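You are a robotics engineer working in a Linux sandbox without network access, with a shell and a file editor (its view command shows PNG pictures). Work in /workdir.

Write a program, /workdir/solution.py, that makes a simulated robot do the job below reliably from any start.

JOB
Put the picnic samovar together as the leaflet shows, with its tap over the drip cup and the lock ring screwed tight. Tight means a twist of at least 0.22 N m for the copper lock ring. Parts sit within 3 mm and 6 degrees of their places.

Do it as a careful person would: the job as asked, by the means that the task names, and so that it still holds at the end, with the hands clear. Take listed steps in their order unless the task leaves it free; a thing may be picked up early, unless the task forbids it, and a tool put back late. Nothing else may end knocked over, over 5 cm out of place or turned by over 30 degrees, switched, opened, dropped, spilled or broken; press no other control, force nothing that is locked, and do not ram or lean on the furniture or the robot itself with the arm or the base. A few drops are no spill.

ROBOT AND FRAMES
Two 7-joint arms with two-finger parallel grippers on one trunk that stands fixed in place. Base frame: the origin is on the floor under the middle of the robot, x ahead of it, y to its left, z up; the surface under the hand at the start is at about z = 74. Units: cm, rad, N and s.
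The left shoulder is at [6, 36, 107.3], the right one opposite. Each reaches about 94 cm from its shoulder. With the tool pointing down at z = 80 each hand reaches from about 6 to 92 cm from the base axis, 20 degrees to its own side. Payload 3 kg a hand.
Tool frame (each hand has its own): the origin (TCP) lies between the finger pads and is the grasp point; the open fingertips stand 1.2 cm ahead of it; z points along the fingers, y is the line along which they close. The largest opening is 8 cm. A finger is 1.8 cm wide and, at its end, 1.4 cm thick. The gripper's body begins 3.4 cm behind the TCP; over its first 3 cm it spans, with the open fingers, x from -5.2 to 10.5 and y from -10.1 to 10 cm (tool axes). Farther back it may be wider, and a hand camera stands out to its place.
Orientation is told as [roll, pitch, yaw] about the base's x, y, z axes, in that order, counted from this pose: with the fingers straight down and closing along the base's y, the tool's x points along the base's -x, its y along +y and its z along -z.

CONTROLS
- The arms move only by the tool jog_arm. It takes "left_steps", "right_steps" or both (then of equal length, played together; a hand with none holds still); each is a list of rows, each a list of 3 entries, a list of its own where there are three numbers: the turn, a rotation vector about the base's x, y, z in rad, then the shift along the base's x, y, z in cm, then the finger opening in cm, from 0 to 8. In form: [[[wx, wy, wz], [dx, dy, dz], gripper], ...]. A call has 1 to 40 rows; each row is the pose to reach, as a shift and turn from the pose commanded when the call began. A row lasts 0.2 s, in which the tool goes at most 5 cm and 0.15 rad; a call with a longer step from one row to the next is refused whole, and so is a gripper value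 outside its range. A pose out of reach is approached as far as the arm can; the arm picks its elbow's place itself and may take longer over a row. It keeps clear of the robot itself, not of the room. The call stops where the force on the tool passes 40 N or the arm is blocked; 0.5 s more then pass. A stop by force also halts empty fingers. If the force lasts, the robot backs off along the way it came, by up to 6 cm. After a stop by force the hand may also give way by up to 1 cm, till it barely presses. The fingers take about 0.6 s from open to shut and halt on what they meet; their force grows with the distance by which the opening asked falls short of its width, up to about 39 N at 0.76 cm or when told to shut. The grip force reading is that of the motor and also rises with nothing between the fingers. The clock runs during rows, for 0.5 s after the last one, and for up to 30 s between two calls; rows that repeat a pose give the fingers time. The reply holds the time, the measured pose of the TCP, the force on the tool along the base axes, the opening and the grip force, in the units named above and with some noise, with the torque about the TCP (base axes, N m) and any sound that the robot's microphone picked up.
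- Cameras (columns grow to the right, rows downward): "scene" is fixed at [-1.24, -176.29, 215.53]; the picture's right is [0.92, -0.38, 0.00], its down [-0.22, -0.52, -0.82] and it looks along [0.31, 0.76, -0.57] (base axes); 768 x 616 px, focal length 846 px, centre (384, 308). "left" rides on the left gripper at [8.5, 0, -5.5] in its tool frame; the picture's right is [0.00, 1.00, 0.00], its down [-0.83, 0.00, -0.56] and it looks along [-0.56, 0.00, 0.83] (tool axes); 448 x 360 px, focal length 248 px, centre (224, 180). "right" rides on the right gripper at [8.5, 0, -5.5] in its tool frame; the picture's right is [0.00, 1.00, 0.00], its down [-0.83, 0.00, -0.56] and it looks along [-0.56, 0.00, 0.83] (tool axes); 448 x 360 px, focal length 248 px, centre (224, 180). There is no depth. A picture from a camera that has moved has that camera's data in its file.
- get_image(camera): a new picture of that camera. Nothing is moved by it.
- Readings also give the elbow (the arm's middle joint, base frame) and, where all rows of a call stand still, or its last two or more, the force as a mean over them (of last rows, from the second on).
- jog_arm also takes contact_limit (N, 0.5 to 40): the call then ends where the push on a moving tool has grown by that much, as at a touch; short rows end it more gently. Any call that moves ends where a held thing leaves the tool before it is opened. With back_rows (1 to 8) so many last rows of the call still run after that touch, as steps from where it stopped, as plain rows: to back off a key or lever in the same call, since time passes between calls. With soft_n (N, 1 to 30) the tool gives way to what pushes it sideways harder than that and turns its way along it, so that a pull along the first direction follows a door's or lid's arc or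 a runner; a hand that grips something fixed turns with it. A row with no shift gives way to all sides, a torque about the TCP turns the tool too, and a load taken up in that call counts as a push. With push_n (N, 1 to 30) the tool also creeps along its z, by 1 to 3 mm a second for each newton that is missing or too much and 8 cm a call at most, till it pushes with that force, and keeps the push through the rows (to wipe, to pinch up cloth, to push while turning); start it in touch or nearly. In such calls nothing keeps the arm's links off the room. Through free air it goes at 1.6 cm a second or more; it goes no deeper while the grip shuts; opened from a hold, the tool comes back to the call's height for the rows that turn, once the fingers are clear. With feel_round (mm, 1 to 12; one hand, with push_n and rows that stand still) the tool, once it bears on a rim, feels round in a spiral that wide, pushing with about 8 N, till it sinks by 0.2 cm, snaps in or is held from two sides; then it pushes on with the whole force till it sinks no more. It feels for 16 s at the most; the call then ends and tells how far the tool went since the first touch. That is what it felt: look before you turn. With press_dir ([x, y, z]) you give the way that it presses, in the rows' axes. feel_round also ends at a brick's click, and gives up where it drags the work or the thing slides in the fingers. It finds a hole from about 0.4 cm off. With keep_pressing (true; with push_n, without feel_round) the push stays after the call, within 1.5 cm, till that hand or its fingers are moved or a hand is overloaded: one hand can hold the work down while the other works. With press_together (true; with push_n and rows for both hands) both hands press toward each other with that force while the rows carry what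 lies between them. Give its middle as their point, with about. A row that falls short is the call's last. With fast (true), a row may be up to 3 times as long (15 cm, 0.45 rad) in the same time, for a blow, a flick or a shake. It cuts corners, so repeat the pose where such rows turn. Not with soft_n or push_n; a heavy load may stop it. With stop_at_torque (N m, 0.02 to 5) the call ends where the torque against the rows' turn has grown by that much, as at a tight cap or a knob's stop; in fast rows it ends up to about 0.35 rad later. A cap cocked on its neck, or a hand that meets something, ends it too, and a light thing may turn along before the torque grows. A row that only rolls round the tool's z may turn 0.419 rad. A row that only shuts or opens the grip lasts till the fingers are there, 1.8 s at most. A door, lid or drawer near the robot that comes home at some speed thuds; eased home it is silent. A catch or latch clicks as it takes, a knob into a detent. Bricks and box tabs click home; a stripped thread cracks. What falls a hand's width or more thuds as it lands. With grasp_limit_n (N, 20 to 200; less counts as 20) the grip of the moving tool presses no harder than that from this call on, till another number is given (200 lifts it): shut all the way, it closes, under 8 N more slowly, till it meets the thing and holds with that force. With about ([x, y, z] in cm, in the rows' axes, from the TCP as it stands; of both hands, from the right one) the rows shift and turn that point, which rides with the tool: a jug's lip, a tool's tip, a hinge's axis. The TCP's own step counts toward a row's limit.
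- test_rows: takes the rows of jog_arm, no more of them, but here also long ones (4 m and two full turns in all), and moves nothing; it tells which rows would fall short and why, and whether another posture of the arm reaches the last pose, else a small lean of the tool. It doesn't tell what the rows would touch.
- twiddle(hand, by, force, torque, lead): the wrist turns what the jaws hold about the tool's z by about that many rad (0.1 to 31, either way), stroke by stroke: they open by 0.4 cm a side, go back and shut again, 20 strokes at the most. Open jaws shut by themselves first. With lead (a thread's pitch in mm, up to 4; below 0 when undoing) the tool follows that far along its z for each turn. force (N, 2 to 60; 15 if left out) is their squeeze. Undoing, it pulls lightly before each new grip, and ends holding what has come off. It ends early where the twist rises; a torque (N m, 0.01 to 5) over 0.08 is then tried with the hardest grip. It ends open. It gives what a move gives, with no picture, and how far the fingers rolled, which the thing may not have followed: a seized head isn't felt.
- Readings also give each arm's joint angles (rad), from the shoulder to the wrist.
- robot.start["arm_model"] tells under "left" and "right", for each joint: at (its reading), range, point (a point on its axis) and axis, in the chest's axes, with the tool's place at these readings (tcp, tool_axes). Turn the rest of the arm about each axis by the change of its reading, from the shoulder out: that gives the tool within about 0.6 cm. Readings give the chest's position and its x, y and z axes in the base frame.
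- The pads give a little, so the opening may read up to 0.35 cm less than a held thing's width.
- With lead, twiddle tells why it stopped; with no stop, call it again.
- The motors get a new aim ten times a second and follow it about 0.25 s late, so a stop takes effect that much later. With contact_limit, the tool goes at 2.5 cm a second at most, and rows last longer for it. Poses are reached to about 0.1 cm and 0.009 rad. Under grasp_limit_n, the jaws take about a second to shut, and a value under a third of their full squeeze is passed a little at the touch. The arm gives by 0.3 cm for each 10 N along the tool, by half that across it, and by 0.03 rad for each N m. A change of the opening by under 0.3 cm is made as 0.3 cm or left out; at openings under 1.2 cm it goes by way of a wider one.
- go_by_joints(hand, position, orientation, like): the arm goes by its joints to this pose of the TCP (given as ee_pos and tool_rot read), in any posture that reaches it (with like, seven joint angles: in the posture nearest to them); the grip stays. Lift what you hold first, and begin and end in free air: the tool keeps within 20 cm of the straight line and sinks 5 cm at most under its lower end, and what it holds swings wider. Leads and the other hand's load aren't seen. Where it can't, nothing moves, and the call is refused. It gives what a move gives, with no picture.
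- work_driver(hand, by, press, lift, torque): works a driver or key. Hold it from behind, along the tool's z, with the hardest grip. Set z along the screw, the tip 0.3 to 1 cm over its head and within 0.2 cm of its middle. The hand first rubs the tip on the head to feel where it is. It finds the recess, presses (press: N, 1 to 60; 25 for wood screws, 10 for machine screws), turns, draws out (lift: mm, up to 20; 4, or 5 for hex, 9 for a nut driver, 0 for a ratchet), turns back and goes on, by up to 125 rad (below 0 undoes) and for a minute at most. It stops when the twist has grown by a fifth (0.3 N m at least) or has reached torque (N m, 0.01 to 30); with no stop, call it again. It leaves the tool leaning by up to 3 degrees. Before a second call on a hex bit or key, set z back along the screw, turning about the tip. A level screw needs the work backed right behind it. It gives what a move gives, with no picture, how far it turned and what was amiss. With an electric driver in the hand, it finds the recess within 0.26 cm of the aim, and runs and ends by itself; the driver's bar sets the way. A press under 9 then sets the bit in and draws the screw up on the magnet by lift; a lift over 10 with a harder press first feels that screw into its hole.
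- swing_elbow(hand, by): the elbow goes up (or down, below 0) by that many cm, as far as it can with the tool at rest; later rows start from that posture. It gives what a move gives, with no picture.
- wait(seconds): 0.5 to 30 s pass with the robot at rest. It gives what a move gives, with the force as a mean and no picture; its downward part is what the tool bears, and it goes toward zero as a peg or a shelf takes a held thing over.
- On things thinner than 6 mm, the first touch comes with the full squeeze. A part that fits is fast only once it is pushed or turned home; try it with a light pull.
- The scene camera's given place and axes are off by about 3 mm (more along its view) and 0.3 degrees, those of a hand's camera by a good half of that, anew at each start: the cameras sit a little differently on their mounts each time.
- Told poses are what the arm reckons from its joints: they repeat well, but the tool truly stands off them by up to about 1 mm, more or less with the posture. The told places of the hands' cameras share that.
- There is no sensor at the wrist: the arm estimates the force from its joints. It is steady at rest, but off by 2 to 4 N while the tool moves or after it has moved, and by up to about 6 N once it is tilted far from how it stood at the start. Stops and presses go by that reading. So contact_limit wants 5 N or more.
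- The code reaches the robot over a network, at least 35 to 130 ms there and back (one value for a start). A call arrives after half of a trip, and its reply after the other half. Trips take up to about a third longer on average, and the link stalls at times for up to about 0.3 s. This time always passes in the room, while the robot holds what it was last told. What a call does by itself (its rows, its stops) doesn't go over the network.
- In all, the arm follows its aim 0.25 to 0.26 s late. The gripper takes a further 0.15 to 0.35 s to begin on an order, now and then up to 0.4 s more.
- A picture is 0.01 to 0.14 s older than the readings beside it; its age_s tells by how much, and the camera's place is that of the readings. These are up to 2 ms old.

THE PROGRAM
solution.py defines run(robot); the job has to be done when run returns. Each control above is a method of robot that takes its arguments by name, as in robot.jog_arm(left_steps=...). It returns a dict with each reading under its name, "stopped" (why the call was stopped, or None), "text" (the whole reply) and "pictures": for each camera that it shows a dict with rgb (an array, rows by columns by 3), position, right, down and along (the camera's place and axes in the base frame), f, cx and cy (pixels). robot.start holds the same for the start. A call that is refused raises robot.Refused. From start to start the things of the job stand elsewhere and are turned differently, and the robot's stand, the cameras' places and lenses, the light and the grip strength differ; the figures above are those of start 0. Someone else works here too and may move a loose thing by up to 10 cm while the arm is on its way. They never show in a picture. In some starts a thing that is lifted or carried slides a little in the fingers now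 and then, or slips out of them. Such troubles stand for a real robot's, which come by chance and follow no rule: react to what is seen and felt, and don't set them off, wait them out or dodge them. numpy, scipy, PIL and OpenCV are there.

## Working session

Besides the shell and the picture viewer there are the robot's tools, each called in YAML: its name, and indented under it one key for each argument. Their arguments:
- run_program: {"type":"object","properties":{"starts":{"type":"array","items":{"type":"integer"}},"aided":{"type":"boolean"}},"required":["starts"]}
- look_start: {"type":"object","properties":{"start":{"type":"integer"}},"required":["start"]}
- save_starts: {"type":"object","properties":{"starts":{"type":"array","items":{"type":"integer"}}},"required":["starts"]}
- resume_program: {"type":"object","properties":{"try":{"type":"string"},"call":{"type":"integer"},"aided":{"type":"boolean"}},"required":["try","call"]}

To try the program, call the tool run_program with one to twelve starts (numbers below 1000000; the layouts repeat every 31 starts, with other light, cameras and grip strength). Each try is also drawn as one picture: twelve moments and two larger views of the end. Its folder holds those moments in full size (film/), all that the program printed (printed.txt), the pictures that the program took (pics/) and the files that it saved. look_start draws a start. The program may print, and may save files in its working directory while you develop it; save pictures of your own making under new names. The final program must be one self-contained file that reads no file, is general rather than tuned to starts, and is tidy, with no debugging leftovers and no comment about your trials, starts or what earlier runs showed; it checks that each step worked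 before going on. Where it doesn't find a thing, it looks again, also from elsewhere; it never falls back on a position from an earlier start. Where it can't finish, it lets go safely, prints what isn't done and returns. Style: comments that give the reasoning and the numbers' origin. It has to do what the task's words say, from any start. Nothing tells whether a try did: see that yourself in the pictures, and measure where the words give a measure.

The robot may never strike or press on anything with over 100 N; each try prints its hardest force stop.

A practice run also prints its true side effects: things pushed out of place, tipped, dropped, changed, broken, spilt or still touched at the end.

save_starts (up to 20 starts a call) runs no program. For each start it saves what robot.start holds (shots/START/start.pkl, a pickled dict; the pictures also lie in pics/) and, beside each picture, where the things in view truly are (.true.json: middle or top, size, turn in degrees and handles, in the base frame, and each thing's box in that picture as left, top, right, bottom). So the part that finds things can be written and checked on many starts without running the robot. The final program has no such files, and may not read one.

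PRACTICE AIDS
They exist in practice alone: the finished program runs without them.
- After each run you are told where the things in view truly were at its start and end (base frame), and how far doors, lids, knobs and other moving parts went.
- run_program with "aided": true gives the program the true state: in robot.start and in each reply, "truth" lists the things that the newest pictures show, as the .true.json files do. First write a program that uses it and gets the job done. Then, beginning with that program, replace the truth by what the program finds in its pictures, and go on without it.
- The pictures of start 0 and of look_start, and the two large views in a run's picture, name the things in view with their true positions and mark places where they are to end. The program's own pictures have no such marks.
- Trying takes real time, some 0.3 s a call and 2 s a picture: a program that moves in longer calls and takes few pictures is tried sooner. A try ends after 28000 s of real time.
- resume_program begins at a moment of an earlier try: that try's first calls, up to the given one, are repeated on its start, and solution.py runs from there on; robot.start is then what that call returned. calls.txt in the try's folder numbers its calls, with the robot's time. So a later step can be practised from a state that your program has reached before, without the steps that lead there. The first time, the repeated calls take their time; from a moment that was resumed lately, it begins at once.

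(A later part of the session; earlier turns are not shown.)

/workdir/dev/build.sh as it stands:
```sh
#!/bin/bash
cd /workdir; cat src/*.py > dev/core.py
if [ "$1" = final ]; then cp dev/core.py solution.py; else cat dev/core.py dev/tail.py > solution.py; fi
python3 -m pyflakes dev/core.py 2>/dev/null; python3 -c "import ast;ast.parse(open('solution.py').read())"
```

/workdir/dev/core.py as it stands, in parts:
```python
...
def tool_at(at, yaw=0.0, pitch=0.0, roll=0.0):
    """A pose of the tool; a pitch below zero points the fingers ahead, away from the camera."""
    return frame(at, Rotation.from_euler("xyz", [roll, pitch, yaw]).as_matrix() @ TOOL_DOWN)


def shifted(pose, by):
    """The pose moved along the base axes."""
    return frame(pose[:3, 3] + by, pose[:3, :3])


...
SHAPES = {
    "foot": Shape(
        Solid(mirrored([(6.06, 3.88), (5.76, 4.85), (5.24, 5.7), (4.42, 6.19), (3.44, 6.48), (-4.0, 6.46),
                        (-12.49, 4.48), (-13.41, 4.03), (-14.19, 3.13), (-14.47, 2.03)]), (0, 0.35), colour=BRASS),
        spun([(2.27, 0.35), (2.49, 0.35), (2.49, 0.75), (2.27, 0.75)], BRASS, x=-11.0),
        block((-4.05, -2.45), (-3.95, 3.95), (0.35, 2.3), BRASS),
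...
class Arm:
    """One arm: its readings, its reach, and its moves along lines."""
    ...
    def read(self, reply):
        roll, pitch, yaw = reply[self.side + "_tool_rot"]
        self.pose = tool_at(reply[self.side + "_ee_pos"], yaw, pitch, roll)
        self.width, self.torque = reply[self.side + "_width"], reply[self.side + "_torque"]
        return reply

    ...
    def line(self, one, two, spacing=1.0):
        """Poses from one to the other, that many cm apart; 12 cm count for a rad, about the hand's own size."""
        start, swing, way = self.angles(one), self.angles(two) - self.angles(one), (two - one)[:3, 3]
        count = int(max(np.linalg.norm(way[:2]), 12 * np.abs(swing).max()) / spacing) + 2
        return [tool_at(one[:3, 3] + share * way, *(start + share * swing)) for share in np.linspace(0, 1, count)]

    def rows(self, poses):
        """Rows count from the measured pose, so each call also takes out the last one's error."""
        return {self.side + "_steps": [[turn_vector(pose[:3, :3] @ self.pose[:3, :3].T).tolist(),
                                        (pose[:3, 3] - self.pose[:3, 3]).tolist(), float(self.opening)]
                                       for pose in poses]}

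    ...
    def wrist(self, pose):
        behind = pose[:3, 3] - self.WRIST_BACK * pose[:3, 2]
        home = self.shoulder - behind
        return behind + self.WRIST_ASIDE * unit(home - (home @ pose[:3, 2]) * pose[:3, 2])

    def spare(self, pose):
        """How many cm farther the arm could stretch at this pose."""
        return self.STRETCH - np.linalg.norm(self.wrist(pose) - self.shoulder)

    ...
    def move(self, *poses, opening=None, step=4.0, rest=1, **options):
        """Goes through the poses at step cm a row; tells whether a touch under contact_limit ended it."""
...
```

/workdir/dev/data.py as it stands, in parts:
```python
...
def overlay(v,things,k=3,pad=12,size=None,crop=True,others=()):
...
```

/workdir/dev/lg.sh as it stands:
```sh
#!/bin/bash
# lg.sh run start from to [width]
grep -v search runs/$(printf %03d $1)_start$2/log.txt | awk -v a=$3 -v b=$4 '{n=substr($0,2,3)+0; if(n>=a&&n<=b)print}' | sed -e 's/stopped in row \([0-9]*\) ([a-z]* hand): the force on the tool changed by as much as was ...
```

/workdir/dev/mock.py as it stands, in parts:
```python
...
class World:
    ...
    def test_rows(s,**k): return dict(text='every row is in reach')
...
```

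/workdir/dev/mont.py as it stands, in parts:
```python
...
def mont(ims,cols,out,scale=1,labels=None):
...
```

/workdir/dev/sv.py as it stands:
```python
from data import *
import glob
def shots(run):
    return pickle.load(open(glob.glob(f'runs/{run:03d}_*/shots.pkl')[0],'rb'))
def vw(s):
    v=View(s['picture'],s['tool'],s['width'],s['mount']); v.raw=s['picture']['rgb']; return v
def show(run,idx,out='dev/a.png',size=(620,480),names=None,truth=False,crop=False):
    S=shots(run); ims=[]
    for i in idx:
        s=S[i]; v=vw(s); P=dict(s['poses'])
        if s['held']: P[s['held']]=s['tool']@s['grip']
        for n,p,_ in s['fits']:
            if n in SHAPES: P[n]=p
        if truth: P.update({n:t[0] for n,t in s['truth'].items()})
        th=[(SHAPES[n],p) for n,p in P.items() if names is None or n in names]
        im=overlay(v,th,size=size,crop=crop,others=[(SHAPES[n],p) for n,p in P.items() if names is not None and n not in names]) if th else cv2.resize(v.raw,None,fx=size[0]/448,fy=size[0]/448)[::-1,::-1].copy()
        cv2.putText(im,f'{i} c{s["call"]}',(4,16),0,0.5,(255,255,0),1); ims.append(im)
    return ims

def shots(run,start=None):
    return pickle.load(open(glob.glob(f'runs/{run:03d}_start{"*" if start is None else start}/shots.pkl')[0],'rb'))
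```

```bash
cd /workdir; cat dev/exp_lib.py | head -20; cat dev/core.py dev/exp_lib.py > solution.py; cat >> solution.py <<'E'
def run(robot):
    np.set_printoptions(suppress=True,precision=2,linewidth=200)
    s=robot.start
    print(s['right_joint angles'],s['right_elbow'],s['right_ee_pos'],s['right_tool_rot']); print(s['text'][-400:])
    a=Arm(robot,'right'); print('spare',a.spare(a.pose),a.shoulder,a.wrist(a.pose))
    print([j['range'] for j in s['arm_model']['right']['joints']] if 'joints' in s['arm_model']['right'] else s['arm_model']['right']['range'])
    g=shifted(a.pose,(1,2,0)); print('goal spare',a.spare(g)); print(robot.test_rows(**a.rows([g]))['text'])
    for by in (-5,5,5):
        try:
            r=a.read(robot.swing_elbow(hand='right',by=by)); print(by,r['right_joint angles'],r['right_elbow'],r['stopped']); print(robot.test_rows(**a.rows([g]))['text'][:200])
        except robot.Refused as e: print(e)
E
```

```text
import pickle
np.set_printoptions(suppress=True,precision=2,linewidth=200)
def tool(at,yaw=0,pitch=0,roll=0): return frame(at,Rotation.from_euler('xyz',[roll,pitch,yaw]).as_matrix()@TOOL_DOWN)
SHOTS=[]
class Arm:
    def __init__(s,robot,side):
        s.r,s.side=robot,side; s.take(robot.start); s.g=8.0 if s.width>7.8 else 0
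    def take(s,r):
        s.last=r; h=s.side; a=r[h+'_tool_rot']; s.pose=tool(r[h+'_ee_pos'],a[2],a[1],a[0]); s.force=np.array(r[h+'_contact_force']); s.width=r[h+'_width']; return r
    def log(s,tag,r):
        h=s.side
        print(f"{tag:10s}",h[0],r['time'],r[h+'_ee_pos'],r[h+'_tool_rot'],'F',r[h+'_contact_force'],'T',r[h+'_torque'],'w',r[h+'_width'],r[h+'_gripper_force'],r['stopped'] or '',[l for l in r['text'].split('\n') if not l.startswith(('left','right','chest','time'))] or '')
    def go(s,*poses,g=None,v=4.0,w=0.13,hold=0,tag='',**kw):
        s.g=s.g if g is None else g; path=[]; a=s.pose
        for b in poses:
            d=b[:3,3]-a[:3,3]; rv=turn_vector(b[:3,:3]@a[:3,:3].T); n=max(1,int(np.ceil(max(np.linalg.norm(d)/v,np.linalg.norm(rv)/w))))
            path+=[frame(a[:3,3]+d*k/n,turn(rv*k/n)@a[:3,:3]) for k in range(1,n+1)]; a=b
        path+=[a]*hold
        for k in range(0,len(path),40):
            rows=[[turn_vector(p[:3,:3]@s.pose[:3,:3].T).tolist(),(p[:3,3]-s.pose[:3,3]).tolist(),s.g] for p in path[k:k+40]]
```

resume_program:
  try: "024_start2"
  call: 279

```text
start 2: the program crashed; ended at 486 s after 0 calls; force stops 0; side effects: picnic samovar lid is still touched; picture: runs/025_start2/film.png
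truly, at the start (base frame, cm): samovar foot middle [72.3, 0.2, 77.0], turned -91.0 degrees; ash drawer middle [65.6, -29.9, 75.6], turned -86.0 degrees; samovar tank middle [77.8, 32.0, 82.5], turned -82.0 degrees; iron grate middle [75.5, 19.0, 76.0], turned -82.0 degrees; samovar ring lid middle [84.8, -39.0, 75.9], turned -86.0 degrees; tap key middle [66.6, 17.7, 77.2], turned -82.0 degrees; brass drip cup middle [65.1, 24.6, 75.9], turned -82.0 degrees; samovar crown middle [75.0, -41.8, 76.1], turned -86.0 degrees; blue china cover middle [66.5, -41.9, 76.1], turned -86.0 degrees; blue china pot middle [78.4, -27.3, 77.5], turned -86.0 degrees; copper lock ring middle [63.6, 33.0, 75.2], turned -82.0 degrees; samovar tank tray middle [75.3, 27.6, 74.9], turned -82.0 degrees; china teapot tray middle [75.9, -33.7, 74.7], turned -86.0 degrees
truly, at the end (base frame, cm): samovar foot middle [70.8, 0.0, 77.0], turned -101.0 degrees; ash drawer middle [74.5, -2.9, 75.4], turned -101.0 degrees; samovar tank middle [72.2, -0.2, 87.1], turned -100.0 degrees; iron grate middle [75.0, -0.9, 80.0], turned -151.0 degrees; samovar ring lid middle [73.9, -2.9, 97.7], turned -67.0 degrees; tap key middle [66.7, 0.8, 84.4], turned -99.0 degrees; brass drip cup middle [64.2, 1.3, 75.7], turned -168.0 degrees; samovar crown middle [75.0, -41.8, 76.1], turned -86.0 degrees; blue china cover middle [66.5, -41.9, 76.1], turned -86.0 degrees; blue china pot middle [78.4, -27.3, 77.5], turned -86.0 degrees; copper lock ring middle [63.6, 32.9, 75.2], turned -82.0 degrees; samovar leaflet middle [105.6, -10.3, 87.3], turned -93.0 degrees; samovar tank tray middle [75.3, 27.5, 74.9], turned -82.0 degrees; china teapot tray middle [75.9, -33.7, 74.7], turned -86.0 degrees
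[2.855, -1.337, -1.576, 1.222, -1.408, 1.562, 0.616] [37.8, -36.8, 114.6] [73.9, -2.88, 99.39] [-0.002, -0.102, 0.325]
-1.337, -1.576, 1.222, -1.408, 1.562, 0.616]
right_elbow: [37.8, -36.8, 114.6]
right hand out of reach, approached as far as the arm can: row 20 (row 20: joint 1 at its end (1 is at the shoulder); short by 3.1 cm and 0.017 rad)
right joints allow a turn about the tool's z of: [1.396, -4.189]
chest position: [0.0, -0.03, 107.31]
chest axes: [[1.0, -0.0001, 0.0], [0.0001, 1.0, 0.0], [0.0, 0.0, 1.0]]
Traceback (most recent call last):
  File "solution.py", line 1957, in run
    a=Arm(robot,'right'); print('spare',a.spare(a.pose),a.shoulder,a.wrist(a.pose))
                                        ^^^^^^^
AttributeError: 'Arm' object has no attribute 'spare'
```

```bash
cd /workdir; cp dev/core.py solution.py; cat >> solution.py <<'E'
def run(robot):
    np.set_printoptions(suppress=True,precision=2,linewidth=200)
    s=robot.start; m=s['arm_model']['right']
    print(np.array(m['range']).tolist(), np.round(m['axis'][:3],2).tolist())
    a=Arm(robot,'right'); a.opening=0
    def show(t,r=None):
        r=r or robot.wait(seconds=0.5); a.read(r); print(t,r['time'],r['right_joint angles'],r['right_elbow'],r['right_ee_pos'],r['stopped'])
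    a.move(tool_at((60,-30,105)),tool_at((46,-40,105))); show('park')
    home=[0.194, 0.03, 0.082, 2.142, -0.009, 0.967, 0.279]
    r=robot.go_by_joints(hand='right',position=[46,-40,105],orientation=[0,0,0],like=home); show('joints',r); print(r['text'][:300])
    for p in [((60,-32,104),0,0),((60,1,112),0,0),((64,-52,104),0,0),((84,-39,88),0,-0.1),((74,-1,106),0.3,-0.1),((60,-30,100),1.4,0),((60,-30,100),0,-1.0),((60,-30,100),0,0.8),((60,-30,100),1.4,0.6),((60,-30,100),1.4,-0.8),((50,-12,104),0,0),((46,-40,105),0,0)]:
        try: a.move(*a.line(a.pose,tool_at(*p),4)[1:])
        except Mishap as e: print(e)
        show(p)
E
```

```text
(no output)
```

resume_program:
  try: "024_start2"
  call: 279

```text
start 2: the program ran to its end; ended at 547 s after 27 calls; force stops 0; side effects: picnic samovar lid is still touched; picture: runs/026_start2/film.png
truly, at the start (base frame, cm): samovar foot middle [72.3, 0.2, 77.0], turned -91.0 degrees; ash drawer middle [65.6, -29.9, 75.6], turned -86.0 degrees; samovar tank middle [77.8, 32.0, 82.5], turned -82.0 degrees; iron grate middle [75.5, 19.0, 76.0], turned -82.0 degrees; samovar ring lid middle [84.8, -39.0, 75.9], turned -86.0 degrees; tap key middle [66.6, 17.7, 77.2], turned -82.0 degrees; brass drip cup middle [65.1, 24.6, 75.9], turned -82.0 degrees; samovar crown middle [75.0, -41.8, 76.1], turned -86.0 degrees; blue china cover middle [66.5, -41.9, 76.1], turned -86.0 degrees; blue china pot middle [78.4, -27.3, 77.5], turned -86.0 degrees; copper lock ring middle [63.6, 33.0, 75.2], turned -82.0 degrees; samovar tank tray middle [75.3, 27.6, 74.9], turned -82.0 degrees; china teapot tray middle [75.9, -33.7, 74.7], turned -86.0 degrees
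truly, at the end (base frame, cm): samovar foot middle [70.8, 0.0, 77.0], turned -101.0 degrees; ash drawer middle [74.5, -2.9, 75.4], turned -101.0 degrees; samovar tank middle [72.2, -0.2, 87.1], turned -100.0 degrees; samovar ring lid middle [45.8, -40.0, 103.0], turned -79.0 degrees; tap key middle [66.7, 0.8, 84.4], turned -99.0 degrees; brass drip cup middle [64.2, 1.3, 75.7], turned -168.0 degrees; samovar crown middle [75.0, -41.8, 76.1], turned -86.0 degrees; blue china cover middle [66.5, -41.9, 76.1], turned -86.0 degrees; blue china pot middle [78.4, -27.3, 77.5], turned -86.0 degrees; copper lock ring middle [63.6, 32.9, 75.2], turned -82.0 degrees; china teapot tray middle [75.9, -33.7, 74.7], turned -86.0 degrees; samovar tank tray middle [75.3, 27.5, 74.9], turned -82.0 degrees
[[-2.86234, 2.86234], [-1.72788, 1.72788], [-2.86234, 2.86234], [0.10472, 3.03687], [-2.86234, 2.86234], [-0.57596, 3.12414], [-3.64774, 2.07694]] [[0.0, 0.0, 1.0], [-0.19, 0.98, 0.0], [-0.23, -0.04, 0.97]]
park 490.2 [1.41, -1.422, -1.107, 2.45, -1.112, 1.744, 0.794] [8.4, -67.51, 115.6] [45.9, -39.92, 104.96] None
joints 493.4 [-0.093, -0.422, -0.005, 2.566, -0.003, 0.995, -0.099] [0.59, -35.5, 139.5] [46.0, -39.99, 104.97] None
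time: 493.4
left_ee_pos: [46.05, 40.0, 105.06]
left_tool_rot: [0.009, 0.003, 0.001]
left_contact_force: [0.7, 0.0, 0.3]
left_torque: [-0.04, 0.2, -0.13]
left_width: 8.0
left_gripper_force: 0.0
left_joint angles: [-0.234, -0.422, 0.131, 2.557, 0.054, 1.005, -0.141]
left_elbow: [0.9, 33.69, 139.48]
ri
((60, -32, 104), 0, 0) 496.3 [-0.021, 0.014, 0.096, 2.135, -0.003, 0.995, 0.077] [14.7, -35.39, 138.82] [59.97, -31.97, 103.99] None
((60, 1, 112), 0, 0) 500.0 [0.323, 0.321, 0.328, 1.531, -0.105, 1.307, 0.665] [21.7, -27.99, 134.8] [60.04, 0.93, 112.06] None
((64, -52, 104), 0, 0) 504.7 [-0.209, 0.187, -0.065, 1.911, 0.016, 1.045, -0.278] [19.5, -39.39, 136.78] [63.95, -51.96, 104.0] None
((84, -39, 88), 0, -0.1) 508.1 [-0.037, 0.913, -0.002, 1.189, 0.003, 0.944, -0.037] [35.99, -37.09, 120.1] [84.03, -38.96, 87.97] None
((74, -1, 106), 0.3, -0.1) 512.2 [0.398, 0.682, 0.124, 1.129, -0.098, 1.23, 0.216] [29.79, -24.9, 126.7] [73.99, -1.1, 106.01] None
((60, -30, 100), 1.4, 0) 516.1 [-0.042, 0.07, 0.155, 2.178, -0.017, 0.894, -1.279] [16.4, -35.19, 138.29] [60.03, -29.95, 99.96] None
((60, -30, 100), 0, -1.0) 523.6 [1.791, 0.787, -1.548, 2.431, 2.464, 0.386, -1.716] [9.1, -12.2, 129.51] [59.99, -30.02, 99.95] None
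((60, -30, 100), 0, 0.8) 528.6 [0.775, 0.862, -1.023, 1.37, 0.513, 2.072, -0.297] [30.1, -22.3, 124.6] [59.98, -30.0, 100.09] None
((60, -30, 100), 1.4, 0.6) 533.7 [1.328, 0.454, -1.148, 2.016, -0.169, 1.154, -1.14] [17.38, -21.39, 134.2] [60.03, -29.95, 100.07] None
((60, -30, 100), 1.4, -0.8) 538.7 [0.836, 0.168, -0.963, 2.217, 1.096, 1.129, -2.176] [17.7, -33.2, 137.7] [60.01, -30.02, 99.95] None
((50, -12, 104), 0, 0) 543.5 [0.663, -0.106, -0.159, 2.278, -0.026, 0.965, 0.52] [10.51, -34.1, 139.6] [49.95, -11.97, 103.98] None
((46, -40, 105), 0, 0) 547.0 [0.4, -0.471, -0.476, 2.555, -0.246, 1.028, 0.098] [0.31, -42.49, 138.78] [46.02, -40.03, 104.99] None
```

```bash
cd /workdir; for k in 13 10; do grep "STUDIED\|FORCED" runs/024_start$k/log.txt | tail -5 | cut -c1-170; done; dev/lg.sh 24 14 284 287 200; cat > dev/t.py <<'E'
from sv import *
ims=[]
for k,n in ((13,'lid'),(10,'drawer'),(14,'key')):
    S=shots(24,k)
    for s in S[-3:-1]:
        v=vw(s); f=max([f for x in S[-3:] for f in x['fits'] if f[0]==n],key=lambda f:f[2])
        ims.append(overlay(v,[(SHAPES[n],f[1])],k=1.3,crop=False))
mont(ims,2,'dev/a.png')
E
sh dev/build.sh; python dev/t.py
```

```text
[291   546] STUDIED lid [ 85.76 -34.4   76.65] h162.3 t19.7 32s TRUE (array([ 86.2, -34.3,  74.8]), 20, 291)
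[325   626] STUDIED lid [ 85.74 -34.38  76.66] h161.3 t19.7 32s TRUE (array([ 86.2, -34.3,  74.8]), 20, 325)
[359   706] STUDIED lid [ 85.75 -34.39  76.66] h160.3 t19.7 31s TRUE (array([ 86.2, -34.3,  74.8]), 20, 359)
[395   786] STUDIED lid [ 85.74 -34.38  76.67] h30.0 t19.7 28s TRUE (array([ 86.2, -34.3,  74.8]), 20, 395)
[449   872] STUDIED lid [ 85.73 -34.37  76.72] h29.3 t19.8 21s TRUE (array([ 86.2, -34.3,  74.8]), 20, 449)
[128   225] STUDIED drawer [ 72.37 -21.55  74.6 ] h130.1 t0.0 40s TRUE (array([ 72.41, -21.57,  74.6 ]), 0, 128)
[152   276] STUDIED drawer [ 72.41 -21.49  74.6 ] h130.9 t0.0 45s TRUE (array([ 72.41, -21.57,  74.6 ]), 0, 152)
[176   327] STUDIED drawer [ 72.39 -21.48  74.6 ] h131.1 t0.0 54s TRUE (array([ 72.41, -21.57,  74.6 ]), 0, 176)
[200   378] STUDIED drawer [ 72.38 -21.5   74.6 ] h130.4 t0.0 40s TRUE (array([ 72.41, -21.57,  74.6 ]), 0, 200)
[224   431] STUDIED drawer [ 72.41 -21.49  74.6 ] h130.9 t0.0 40s TRUE (array([ 72.41, -21.57,  74.6 ]), 0, 224)
[284 489] look 67 left
[284 489] fit grate [65, 66, 67] s0.25 sup 0.60 sh 0.95 n400 [77.63 15.39 74.5 ] h-0.2 t3.0 d[-0.01 0.08 -0.1 ] ERR [ 0.03 -0.11 -0.1 ] h0.0 tt0
[284 489] fit grate [65, 66, 67] s0.25 sup 0.60 sh 0.95 n396 [77.63 15.38 74.49] h-93.2 t3.3 d[-0.06 0. 0.11] ERR [ 0.03 -0.12 -0.11] h-0.0 tt0
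[284 489] fit grate [65, 66, 67] s0.25 sup 0.63 sh 0.99 n416 [77.63 15.39 74.52] h-47.3 t2.4 d[ 0.23 0.08 -0.56] ERR [ 0.03 -0.11 -0.08] h-0.0 tt0
[284 489] fit grate [65, 66, 67] s0.25 sup 0.82 sh 0.87 n226 [77.58 15.37 74.97] h-151.6 t174.5 d[ 0.07 0.01 -0.27] ERR [-0.02 -0.13 0.37] h-0.0 tt0
[284 489] fit grate [65, 66, 67] s0.25 sup 0.42 sh 0.90 n256 [77.22 15.53 75.87] h104.7 t139.9 d[ 0.23 -0.21 -0.4 ] ERR [-0.38 0.03 1.27] h0.0 tt0
[284 489] fit grate [65, 66, 67] s0.25 sup 0.39 sh 0.86 n244 [77.23 15.21 75.71] h-44.5 t138.8 d[ 0.14 0.04 -0.33] ERR [-0.37 -0.29 1.11] h-0.0 tt0
[284 489] fit grate [65, 66, 67] s0.25 sup 0.62 sh 0.96 n399 [77.63 15.38 74.49] h55.5 t3.0 d[-0.01 -0.03 0.08] ERR [ 0.03 -0.12 -0.11] h0.0 tt0
[284 489] fit grate [65, 66, 67] s0.25 sup 0.81 sh 0.86 n228 [77.58 15.37 74.96] h-80.7 t174.4 d[ 0.02 0.02 -0.37] ERR [-0.02 -0.13 0.36] h-0.0 tt0
[284 489] fit grate [65, 66, 67] s0.25 sup 0.44 sh 0.91 n258 [77.19 15.52 75.87] h140.6 t141.1 d[ 0.11 -0.15 -0.33] ERR [-0.41 0.02 1.27] h0.0 tt0
[284 489] fit grate [65, 66, 67] s0.25 sup 0.37 sh 0.80 n232 [76.89 15.4 75.59] h179.4 t129.2 d[ 0.12 0.13 -0.58] ERR [-0.71 -0.1 0.99] h-0.0 tt0
[284 489] fit grate [65, 66, 67] s0.25 sup 0.35 sh 0.90 n256 [77.1 15.2 75.94] h121.3 t136.6 d[ 0.18 0.17 -0.53] ERR [-0.5 -0.3 1.34] h0.0 tt0
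[284 489] fit grate [65, 66, 67] s0.25 sup 0.48 sh 0.69 n172 [77.46 15.35 74.88] h128.5 t155.7 d[ 0.18 0.06 -0.83] ERR [-0.14 -0.15 0.28] h0.0 tt0
[284 489] fit grate [65, 66, 67] s0.25 sup 0.85 sh 0.95 n244 [77.59 15.35 74.99] h124.1 t175.1 d[ 0.19 0.1 -0.79] ERR [-0.01 -0.15 0.39] h0.0 tt0
[284 489] fit grate [65, 66, 67] s0.25 sup 0.79 sh 1.00 n286 [77.61 15.4 75. ] h-14.4 t177.0 d[ 0.22 -0.21 -0.67] ERR [ 0.01 -0.1 0.4 ] h-0.0 tt0
[284 489] STUDIED grate [77.63 15.39 74.6 ] h-47.3 t0.0 24s TRUE (array([77.6, 15.5, 74.6]), 0, 284)
[284 489] STAND_UP grate
[284 489] PLAN grate cost 13.5 left grasp [ 1.53 -0.3 0. ] w1.12 put [-0.48 -0.3 0. ] goal [73.15 -4.58 78.6 ] h-162.3 t0.0
[285 494] jog_ l 1 [77.14, 15.33, 88.51] [0.0, -0.002, 1.096] F [0.3, 1.5, -0.5] w 7.99 0.0 
[286 496] jog_ l 5 [77.63, 15.4, 88.8] [-0.002, -0.302, 1.533] F [-0.4, 1.3, -0.2] w 2.28 0.1 
[287 498] jog_ l 4 [77.74, 14.36, 84.87] [-0.019, -0.291, 1.522] F [-5.5, -10.4, 18.7] w 2.23 0.0 
[287 498] FREE_HANDS
```

View /workdir/dev/a.png

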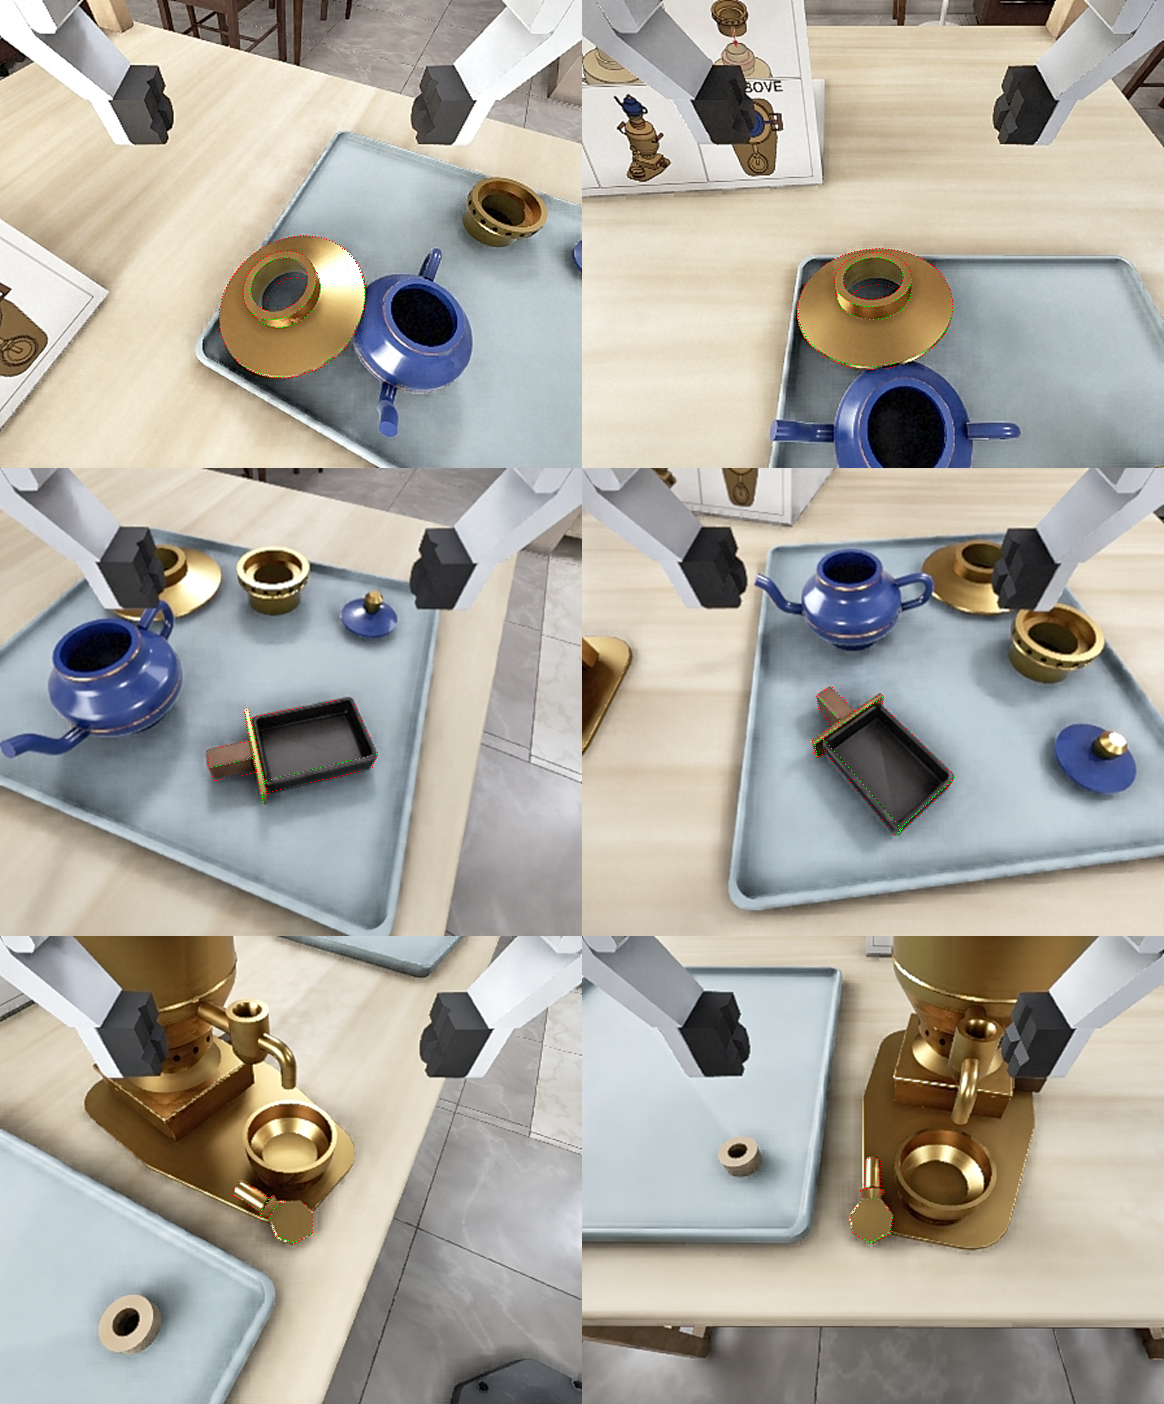

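```bash
cd /workdir; dev/lg.sh 24 14 406 489 150 | grep -v "jog_\|test" | awk '/fit key/{n++; if($0 ~ /sup 0\.[0-3]/) next} {print}' | cut -c1-140 | head -70; grep -h "STUDIED\|FORCED" runs/024_start{6,9,11,7,13,4,2}/log.txt | cut -c12-130
```

```text
[406 683] FORCED DROP key 13 z 85.0
[406 683] MISHAP in put the key slipped out of the fingers
[406 683] FREE_HANDS
[408 686] SURVEY key
[413 693] look 99 right
[416 696] look 100 left
[421 702] look 101 left
[421 702] fit tray [99, 100, 101] s0.4 sup 0.57 sh 1.00 n2461 [73.91 18.89 74.06] h-0.6 t0.0 d[0.02 0.05 0.06] 
[421 702] fit tray [99, 100, 101] s0.4 sup 0.56 sh 1.00 n1508 [ 74.64 -45.98 73.66] h-6.8 t0.0 d[-0.37 0.05 -0.34] 
[421 702] fit tray [99, 100, 101] s0.4 sup 0.64 sh 1.00 n1512 [ 74.97 -46.03 73.64] h-6.7 t0.0 d[ 0.01 0. -0.02] 
[421 702] fit tray [99, 100, 101] s0.4 sup 0.58 sh 1.00 n2459 [73.9 18.89 74.06] h-0.6 t0.0 d[0.04 0.04 0.08] 
[421 702] fit tray [99, 100, 101] s0.4 sup 0.57 sh 1.00 n2457 [73.9 18.89 74.07] h179.4 t0.0 d[-0.1 0.01 -0.03] 
[421 702] fit stack [99, 100, 101] s0.4 sup 0.56 sh 1.00 n3655 [73.13 -4.58 74.22] h-12.2 t0.0 d[-0.11 0.05 0.22] 
[421 702] fit lid [99, 100, 101] s0.2 sup 0.81 sh 1.00 n354 [ 82.26 -53.09 74.58] h-0.0 t0.0 d[-0.04 0. -0.02] ERR [ 0.06 0.11 -0.02] h0.0 t
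[421 702] fit pot [99, 100, 101] s0.2 sup 0.46 sh 1.00 n490 [ 78.08 -40.51 74.63] h-6.9 t0.0 d[-0.08 -0.02 0.03] ERR [-0.09 0.09 0.03] h0.1 
[421 702] fit ring [99, 100, 101] s0.2 sup 0.87 sh 1.00 n364 [63.75 25.8 74.67] h-0.0 t0.0 d[-0.04 -0.03 0.07] ERR [ 0.05 -0.1 0.07] h-0.0 t
[421 702] fit cover [99, 100, 101] s0.2 sup 0.71 sh 1.00 n128 [ 63.63 -52.32 74.63] h-0.0 t0.0 d[-0.01 -0.02 0.03] ERR [0.03 0.18 0.03] h0.0
[421 702] fit crown [99, 100, 101] s0.2 sup 0.60 sh 1.00 n309 [ 72.03 -53.85 74.65] h-0.0 t0.0 d[-0.05 -0.01 0.05] ERR [0.03 0.15 0.05] h0.0
[424 715] look 102 right
[427 720] look 103 left
[430 726] look 104 right
[435 735] look 105 left
[440 744] look 106 right
[445 755] look 107 left
[445 755] STUDY key
[448 761] look 108 left
[451 765] look 109 left
[454 768] look 110 left
[454 768] fit key [108, 109, 110] s0.25 sup 0.45 sh 1.00 n267 [50.41 32.93 75.43] h-178.5 t18.6 d[ 0.02 -0.03 -0.04] ERR [-10.99 31.03 2.13]
[454 768] fit key [108, 109, 110] s0.25 sup 0.46 sh 1.00 n300 [50.34 34.86 75.72] h-172.3 t65.4 d[ 0.04 0.11 -0.16] ERR [-11.06 32.96 2.42] 
[454 768] fit key [108, 109, 110] s0.25 sup 0.43 sh 1.00 n295 [50.3 34.61 76. ] h-0.9 t63.2 d[-0.15 0.25 0.19] ERR [-11.1 32.71 2.7 ] h3.1 t
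[454 768] fit key [108, 109, 110] s0.25 sup 0.46 sh 1.00 n302 [50.41 34.75 75.44] h8.6 t69.0 d[-0.15 -0.13 0.16] ERR [-10.99 32.85 2.14] h12
[454 768] fit key [108, 109, 110] s0.25 sup 0.42 sh 1.00 n307 [50.47 34.9 75.14] h-172.3 t63.7 d[-0.12 0.14 0.12] ERR [-10.93 33. 1.84] h-16
[454 768] fit key [108, 109, 110] s0.25 sup 0.41 sh 1.00 n248 [51. 24.77 73.85] h173.4 t19.7 d[ 0.17 0.07 -0.2 ] ERR [-10.4 22.87 0.55] h177
[454 768] fit key [108, 109, 110] s0.25 sup 0.44 sh 1.00 n293 [50.21 22.61 76.2 ] h164.8 t98.3 d[-0.12 0.14 0.12] ERR [-11.19 20.71 2.9 ] h1
[454 768] STUDIED key [50.34 34.86 75.72] h-172.3 t65.4 32s TRUE (array([61.4, 1.9, 73.3]), 106, 454)
[454 768] PLAN key none
[454 768] MISHAP in aside neither hand can take the key where it lies
[454 768] FREE_HANDS
[456 783] SURVEY key
[459 786] look 111 right
[463 791] look 112 left
[468 797] look 113 left
[468 797] fit tray [111, 112, 113] s0.4 sup 0.58 sh 1.00 n2457 [73.94 18.91 74.06] h-0.6 t0.0 d[0.03 0.02 0.06] 
[468 797] fit tray [111, 112, 113] s0.4 sup 0.64 sh 1.00 n1514 [ 74.95 -46. 73.66] h-6.7 t0.0 d[-0.02 0.03 -0.34] 
[468 797] fit tray [111, 112, 113] s0.4 sup 0.66 sh 1.00 n1515 [ 74.96 -46.02 73.63] h-6.7 t0.0 d[ 0. -0. -0.01] 
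[468 797] fit tray [111, 112, 113] s0.4 sup 0.59 sh 1.00 n2458 [73.94 18.91 74.06] h-0.6 t0.0 d[-0.02 0.05 0.09] 
[468 797] fit tray [111, 112, 113] s0.4 sup 0.58 sh 1.00 n2454 [73.94 18.91 74.07] h-0.6 t0.0 d[-0.03 0.03 -0.06] 
[468 797] fit stack [111, 112, 113] s0.4 sup 0.58 sh 1.00 n3649 [73.15 -4.59 74.19] h-12.3 t0.0 d[ 0.01 -0. 0.19] 
[468 797] fit lid [111, 112, 113] s0.2 sup 0.83 sh 0.99 n352 [ 82.24 -53.08 74.56] h-0.0 t0.0 d[-0.02 0.01 -0.04] ERR [ 0.04 0.12 -0.04] h0.
[468 797] fit pot [111, 112, 113] s0.2 sup 0.48 sh 1.00 n484 [ 78. -40.51 74.69] h-6.8 t0.0 d[-0.09 0. 0.09] ERR [-0.18 0.09 0.09] h0.2 tt0
[468 797] fit ring [111, 112, 113] s0.2 sup 0.89 sh 1.00 n364 [63.77 25.82 74.67] h-0.0 t0.0 d[0.02 0.02 0.07] ERR [ 0.07 -0.08 0.07] h-0.0 
[468 797] fit cover [111, 112, 113] s0.2 sup 0.75 sh 1.00 n128 [ 63.6 -52.31 74.62] h-0.0 t0.0 d[-0.03 0.02 0.02] ERR [0. 0.19 0.02] h0.0 tt
[468 797] fit crown [111, 112, 113] s0.2 sup 0.49 sh 1.00 n309 [ 72.03 -53.85 74.66] h-0.0 t0.0 d[0. 0. 0.06] ERR [0.03 0.15 0.06] h0.0 tt0
[471 810] look 114 right
[474 815] look 115 left
[477 823] look 116 right
[477 823] fit key [111, 112, 113, 114, 115, 116] s0.2 sup 0.49 sh 1.00 n320 [64.35 10.31 74.68] h-105.4 t0.0 d[ 0.09 -0.09 0.1 ] ERR [2.95 8
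[477 823] STUDY key
[482 833] look 117 left
[485 837] look 118 left
[489 842] look 119 left
[489 842] fit key [117, 118, 119] s0.25 sup 0.65 sh 1.00 n264 [63.94 1.57 75.32] h-169.1 t102.3 d[ 0.03 -0.11 -0.15] ERR [ 2.54 -0.33 2.02] 
[489 842] fit key [117, 118, 119] s0.25 sup 0.44 sh 1.00 n252 [63.94 1.76 74.32] h-155.5 t83.5 d[0.29 0.06 0.24] ERR [ 2.54 -0.14 1.02] h-15
[489 842] fit key [117, 118, 119] s0.25 sup 0.61 sh 1.00 n268 [63.94 1.57 75.31] h-0.7 t100.6 d[-0.03 0.12 0.07] ERR [ 2.54 -0.33 2.01] h3.3
[489 842] fit key [117, 118, 119] s0.25 sup 0.47 sh 1.00 n242 [63.83 1.22 73.83] h-164.5 t77.4 d[ 0.1 0.27 -0.23] ERR [ 2.43 -0.68 0.53] h-1
[489 842] fit key [117, 118, 119] s0.25 sup 0.53 sh 1.00 n247 [63.88 1.23 74.92] h-159.9 t91.3 d[ 0.12 -0.09 0.19] ERR [ 2.48 -0.67 1.62] h-
[489 842] fit key [117, 118, 119] s0.25 sup 0.58 sh 1.00 n248 [63.94 1.56 75.28] h39.7 t100.0 d[0.03 0.22 0.05] ERR [ 2.54 -0.34 1.98] h43.7
[489 842] fit key [117, 118, 119] s0.25 sup 0.46 sh 1.00 n250 [63.97 1.51 74.08] h11.7 t83.1 d[ 0.07 -0.15 -0.09] ERR [ 2.57 -0.39 0.78] h15
[489 842] fit key [117, 118, 119] s0.25 sup 0.56 sh 1.00 n233 [63.92 1.55 75.19] h-143.2 t93.4 d[0.04 0.15 0.05] ERR [ 2.52 -0.35 1.89] h-13
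 FORCED DROP cup 15 z 80.0
 STUDIED cup [69.31 14.06 76.59] h-117.2 t66.7 23s TRUE (array([70.3, 13.4, 72.9]), 67, 93)
 STUDIED key NOT FOUND 129s TRUE (array([68.6, 15.4, 74.4]), 13, 120)
 STUDIED cup [70.41 20.79 74.6 ] h-93.5 t0.0 16s TRUE (array([70.4, 20.8, 74.6]), 0, 176)
 STUDIED tank [77.3  24.29 77.96] h-21.6 t64.6 47s TRUE (array([76.26, 29.93, 67.  ]), 64, 243)
 STUDIED cup [70.38 20.8  74.6 ] h-128.5 t0.0 42s TRUE (array([70.4, 20.8, 74.6]), 0, 253)
 STUDIED ring [61.27 21.24 74.6 ] h-45.6 t0.0 26s TRUE (array([61.3, 21.2, 74.6]), 0, 263)
 STUDIED grate [74.72  8.79 74.6 ] h-160.3 t0.0 24s TRUE (array([74.7,  8.8, 74.6]), 0, 272)
 STUDIED key [64.98  8.17 75.74] h-118.5 t100.5 40s TRUE (array([63.3,  6.2, 74. ]), 99, 281)
 FORCED DROP grate 21 z 81.7
 STUDIED grate [64.74 -0.87 76.38] h-51.7 t139.0 24s TRUE (array([65.2, -0.1, 72.5]), 140, 406)
 STUDIED tank [79.42 27.5  77.95] h-13.4 t64.8 33s TRUE (array([77.98, 33.  , 67.  ]), 65, 842)
 STUDIED ring [63.81 23.51 74.6 ] h-91.1 t0.0 32s TRUE (array([63.8, 23.5, 74.6]), 0, 852)
 STUDIED grate [73.52  5.04 76.54] h166.9 t121.2 22s TRUE (array([73.1,  6.1, 72.4]), 121, 861)
 STUDIED key [68.45 10.8  75.68] h-131.6 t99.1 29s TRUE (array([66.9,  8.7, 74. ]), 99, 870)
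 STUDIED grate [73.66  7.65 75.06] h8.7 t11.4 17s TRUE (array([73.6,  7.8, 74.5]), 11, 919)
 STUDIED grate [74.04  9.95 74.6 ] h82.9 t0.0 15s TRUE (array([74. ,  9.9, 74.6]), 0, 958)
] STUDIED tank [79.   26.41 74.6 ] h-9.5 t0.0 28s TRUE (array([79.03, 26.45, 74.6 ]), 0, 1017)
] FORCED DROP key 7 z 84.9
] STUDIED key [66.68 18.08 75.62] h-146.9 t97.8 29s TRUE (array([64.6, 16.6, 74. ]), 99, 1128)
] STUDIED key [73.43 21.23 75.73] h91.0 t99.2 26s TRUE (array([73.7, 18.7, 74. ]), 99, 1263)
] FORCED DROP ring 22 z 84.2
] STUDIED ring [60.98  5.26 74.  ] h-160.8 t0.0 23s TRUE (array([60.9,  5.2, 74. ]), 0, 1359)
] FORCED DROP pot 10 z 76.6
] STUDIED pot [ 74.59 -31.23  74.6 ] h-1.2 t0.0 37s TRUE (array([ 74.6, -31.2,  74.6]), 0, 1489)
 FORCED DROP cup 14 z 79.5
 STUDIED tank [79.7 32.5 74.6] h5.6 t0.0 32s TRUE (array([79.75, 32.5 , 74.6 ]), 0, 81)
 STUDIED pot [ 76.95 -30.26  74.6 ] h-5.5 t0.0 43s TRUE (array([ 76.98, -30.3 ,  74.6 ]), 0, 90)
 STUDIED cup [68.62 15.84 74.95] h44.5 t12.4 37s TRUE (array([68.6, 16.1, 74.4]), 13, 99)
 STUDIED key [65.08 18.48 74.6 ] h-174.7 t0.0 50s TRUE (array([65.1, 18.4, 74.6]), 0, 108)
 STUDIED cup [84.27 19.72 74.6 ] h47.1 t0.0 19s TRUE (array([84.3, 19.7, 74.6]), 0, 194)
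 FORCED DROP grate 19 z 77.8
 STUDIED pot [ 76.96 -30.27  74.6 ] h-5.5 t0.0 41s TRUE (array([ 76.98, -30.3 ,  74.6 ]), 0, 277)
 STUDIED grate [70.64 10.46 74.  ] h-149.1 t0.0 35s TRUE (array([70.7, 10.4, 74. ]), 0, 289)
 FORCED DROP key 13 z 79.8
 STUDIED pot [ 76.97 -30.27  74.6 ] h-5.5 t0.0 35s TRUE (array([ 76.98, -30.3 ,  74.6 ]), 0, 391)
 STUDIED key [62.33  9.93 74.  ] h-6.3 t0.0 50s TRUE (array([62.3,  9.9, 74. ]), 0, 404)
 FORCED DROP ring 16 z 77.0
 STUDIED ring [60.51 19.91 75.15] h-173.2 t13.8 24s TRUE (array([60.7, 19.9, 74.4]), 14, 488)
 STUDIED ring [63.68 27.04 74.6 ] h95.0 t0.0 18s TRUE (array([63.7, 27. , 74.6]), 0, 555)
 STUDIED crown [ 76.9 -43.7  74.6] h-23.9 t0.0 27s TRUE (array([ 76.8, -43.7,  74.6]), 0, 691)
 FORCED DROP pot 7 z 76.6
 STUDIED pot [ 71.31 -25.79  74.6 ] h-6.1 t0.0 36s TRUE (array([ 71.38, -25.8 ,  74.6 ]), 0, 745)
 FORCED DROP cup 19 z 77.0
 STUDIED pot [ 75.96 -25.53  74.6 ] h3.8 t0.0 55s TRUE (array([ 76.01, -25.6 ,  74.6 ]), 0, 71)
 STUDIED cup [63.44  8.98 74.29] h72.6 t6.1 38s TRUE (array([63.4,  9.2, 73.8]), 6, 83)
 STUDIED key [64.36 16.89 74.6 ] h179.4 t0.0 31s TRUE (array([64.3, 16.9, 74.6]), 0, 92)
 STUDIED pot [ 75.99 -25.52  74.6 ] h3.9 t0.0 43s TRUE (array([ 76.01, -25.6 ,  74.6 ]), 0, 143)
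 STUDIED drawer [ 66.1 -33.8  74.6] h6.6 t0.0 47s TRUE (array([ 66.03, -33.86,  74.6 ]), 0, 152)
 STUDIED pot [ 75.96 -25.52  74.6 ] h3.9 t0.0 64s TRUE (array([ 76.01, -25.6 ,  74.6 ]), 0, 188)
 STUDIED drawer [ 65.14 -29.88  74.6 ] h4.1 t0.0 44s TRUE (array([ 65.13, -29.97,  74.6 ]), 0, 197)
 FORCED DROP grate 14 z 81.2
 STUDIED pot [ 75.96 -25.54  74.6 ] h3.8 t0.0 36s TRUE (array([ 76.01, -25.6 ,  74.6 ]), 0, 281)
 STUDIED grate [73.77  8.82 74.41] h81.5 t5.1 39s TRUE (array([73.8,  9. , 73.9]), 5, 293)
 FORCED DROP key 11 z 78.5
 STUDIED pot [ 75.95 -25.52  74.6 ] h3.9 t0.0 36s TRUE (array([ 76.01, -25.6 ,  74.6 ]), 0, 402)
 STUDIED key [61.02 10.9  74.94] h45.4 t97.1 52s TRUE (array([59.3,  9. , 73.4]), 99, 415)
 STUDIED key [66.52 21.85 75.73] h10.2 t99.6 28s TRUE (array([69. , 22.4, 74. ]), 99, 630)
 FORCED DROP ring 18 z 79.7
 STUDIED pot [ 75.97 -25.54  74.6 ] h3.8 t0.0 40s TRUE (array([ 76.01, -25.6 ,  74.6 ]), 0, 728)
 STUDIED ring [60.67 16.78 75.65] h150.0 t5.9 40s TRUE (array([60.5, 16.8, 75.3]), 5, 740)
 FORCED DROP pot 10 z 76.6
 STUDIED pot [ 70.54 -22.33  74.6 ] h-1.6 t0.0 41s TRUE (array([ 70.59, -22.4 ,  74.6 ]), 0, 890)
 FORCED DROP drawer 20 z 77.2
 STUDIED drawer [ 72.38 -10.99  74.  ] h-7.8 t0.0 72s TRUE (array([ 72.34, -10.95,  74.  ]), 0, 88)
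 STUDIED grate [69.34 18.66 74.89] h-101.0 t25.1 33s TRUE (array([69.4, 18.2, 73.7]), 25, 159)
 STUDIED grate [74.96 23.25 74.6 ] h-69.9 t0.0 24s TRUE (array([75. , 23.3, 74.6]), 0, 202)
 FORCED DROP tank 10 z 76.0
 STUDIED tank [84.75 26.79 74.6 ] h-5.0 t0.0 67s TRUE (array([84.86, 26.95, 74.6 ]), 0, 254)
 FORCED DROP lid 15 z 81.7
 STUDIED lid [ 75.99 -29.84  77.  ] h154.9 t31.3 37s TRUE (array([ 75.4, -30.2,  73.3]), 31, 341)
 STUDIED pot [ 80.42 -24.76  74.6 ] h0.1 t0.0 38s TRUE (array([ 80.4, -24.7,  74.6]), 0, 350)
 STUDIED lid [ 69.23 -27.81  74.6 ] h-129.6 t0.0 27s TRUE (array([ 69.2, -27.8,  74.6]), 0, 388)
 STUDIED ring [67.24 18.39 74.79] h-49.0 t20.4 29s TRUE (array([67.3, 18.3, 73.9]), 20, 445)
 STUDIED ring [74.12 23.23 74.6 ] h-49.8 t0.0 20s TRUE (array([74.2, 23.3, 74.6]), 0, 518)
 FORCED DROP crown 24 z 76.6
 STUDIED crown [ 63.59 -22.53  75.22] h103.5 t12.9 32s TRUE (array([ 63.9, -22.5,  74.3]), 13, 664)
 STUDIED crown [ 66.83 -21.87  74.6 ] h77.6 t0.0 17s TRUE (array([ 66.8, -21.9,  74.6]), 0, 702)
 FORCED DROP cover 22 z 80.8
 STUDIED cover [ 66.54 -19.63  74.6 ] h106.2 t0.0 29s TRUE (array([ 66.6, -19.7,  74.6]), 3, 783)
 FORCED DROP drawer 15 z 76.5
 STUDIED drawer [ 63.64 -24.87  74.  ] h-13.3 t0.0 65s TRUE (array([ 63.65, -24.91,  74.  ]), 0, 95)
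 FORCED DROP tank 7 z 75.8
 STUDIED tank [82.44 20.06 74.6 ] h4.2 t0.0 64s TRUE (array([82.36, 19.9 , 74.6 ]), 0, 182)
 FORCED DROP lid 18 z 81.7
 STUDIED lid [ 85.76 -34.4   76.65] h162.3 t19.7 32s TRUE (array([ 86.2, -34.3,  74.8]), 20, 291)
 STUDIED lid [ 85.74 -34.38  76.66] h161.3 t19.7 32s TRUE (array([ 86.2, -34.3,  74.8]), 20, 325)
 STUDIED lid [ 85.75 -34.39  76.66] h160.3 t19.7 31s TRUE (array([ 86.2, -34.3,  74.8]), 20, 359)
 STUDIED lid [ 85.74 -34.38  76.67] h30.0 t19.7 28s TRUE (array([ 86.2, -34.3,  74.8]), 20, 395)
 STUDIED lid [ 85.73 -34.37  76.72] h29.3 t19.8 21s TRUE (array([ 86.2, -34.3,  74.8]), 20, 449)
 STUDIED cup [65.5  25.92 74.6 ] h101.3 t0.0 28s TRUE (array([65.5, 25.9, 74.6]), 0, 62)
 STUDIED cover [ 62.12 -33.59  74.6 ] h97.5 t0.0 26s TRUE (array([ 62.1, -33.6,  74.6]), 0, 378)
 STUDIED tank [80.84 16.16 77.67] h-7.9 t63.1 45s TRUE (array([79.94,  9.2 , 70.2 ]), 63, 157)
 STUDIED tank [ 66.33 -34.04  74.6 ] h-53.3 t0.0 42s TRUE (array([ 66.43, -33.99,  74.6 ]), 0, 216)
 STUDIED lid [ 84.8  -39.04  74.6 ] h-44.1 t0.0 30s TRUE (array([ 84.9, -39. ,  74.6]), 0, 312)
 STUDIED lid [ 84.88 -39.02  74.6 ] h-88.3 t0.0 31s TRUE (array([ 84.9, -39. ,  74.6]), 0, 356)
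 STUDIED lid [ 84.87 -39.02  74.6 ] h-156.9 t0.0 31s TRUE (array([ 85. , -39. ,  74.6]), 0, 400)
 STUDIED lid [ 84.87 -39.    74.6 ] h176.0 t0.0 30s TRUE (array([ 84.9, -39. ,  74.6]), 0, 444)
 STUDIED lid [ 84.88 -38.98  74.6 ] h-108.8 t0.0 29s TRUE (array([ 85. , -39. ,  74.6]), 0, 488)
```

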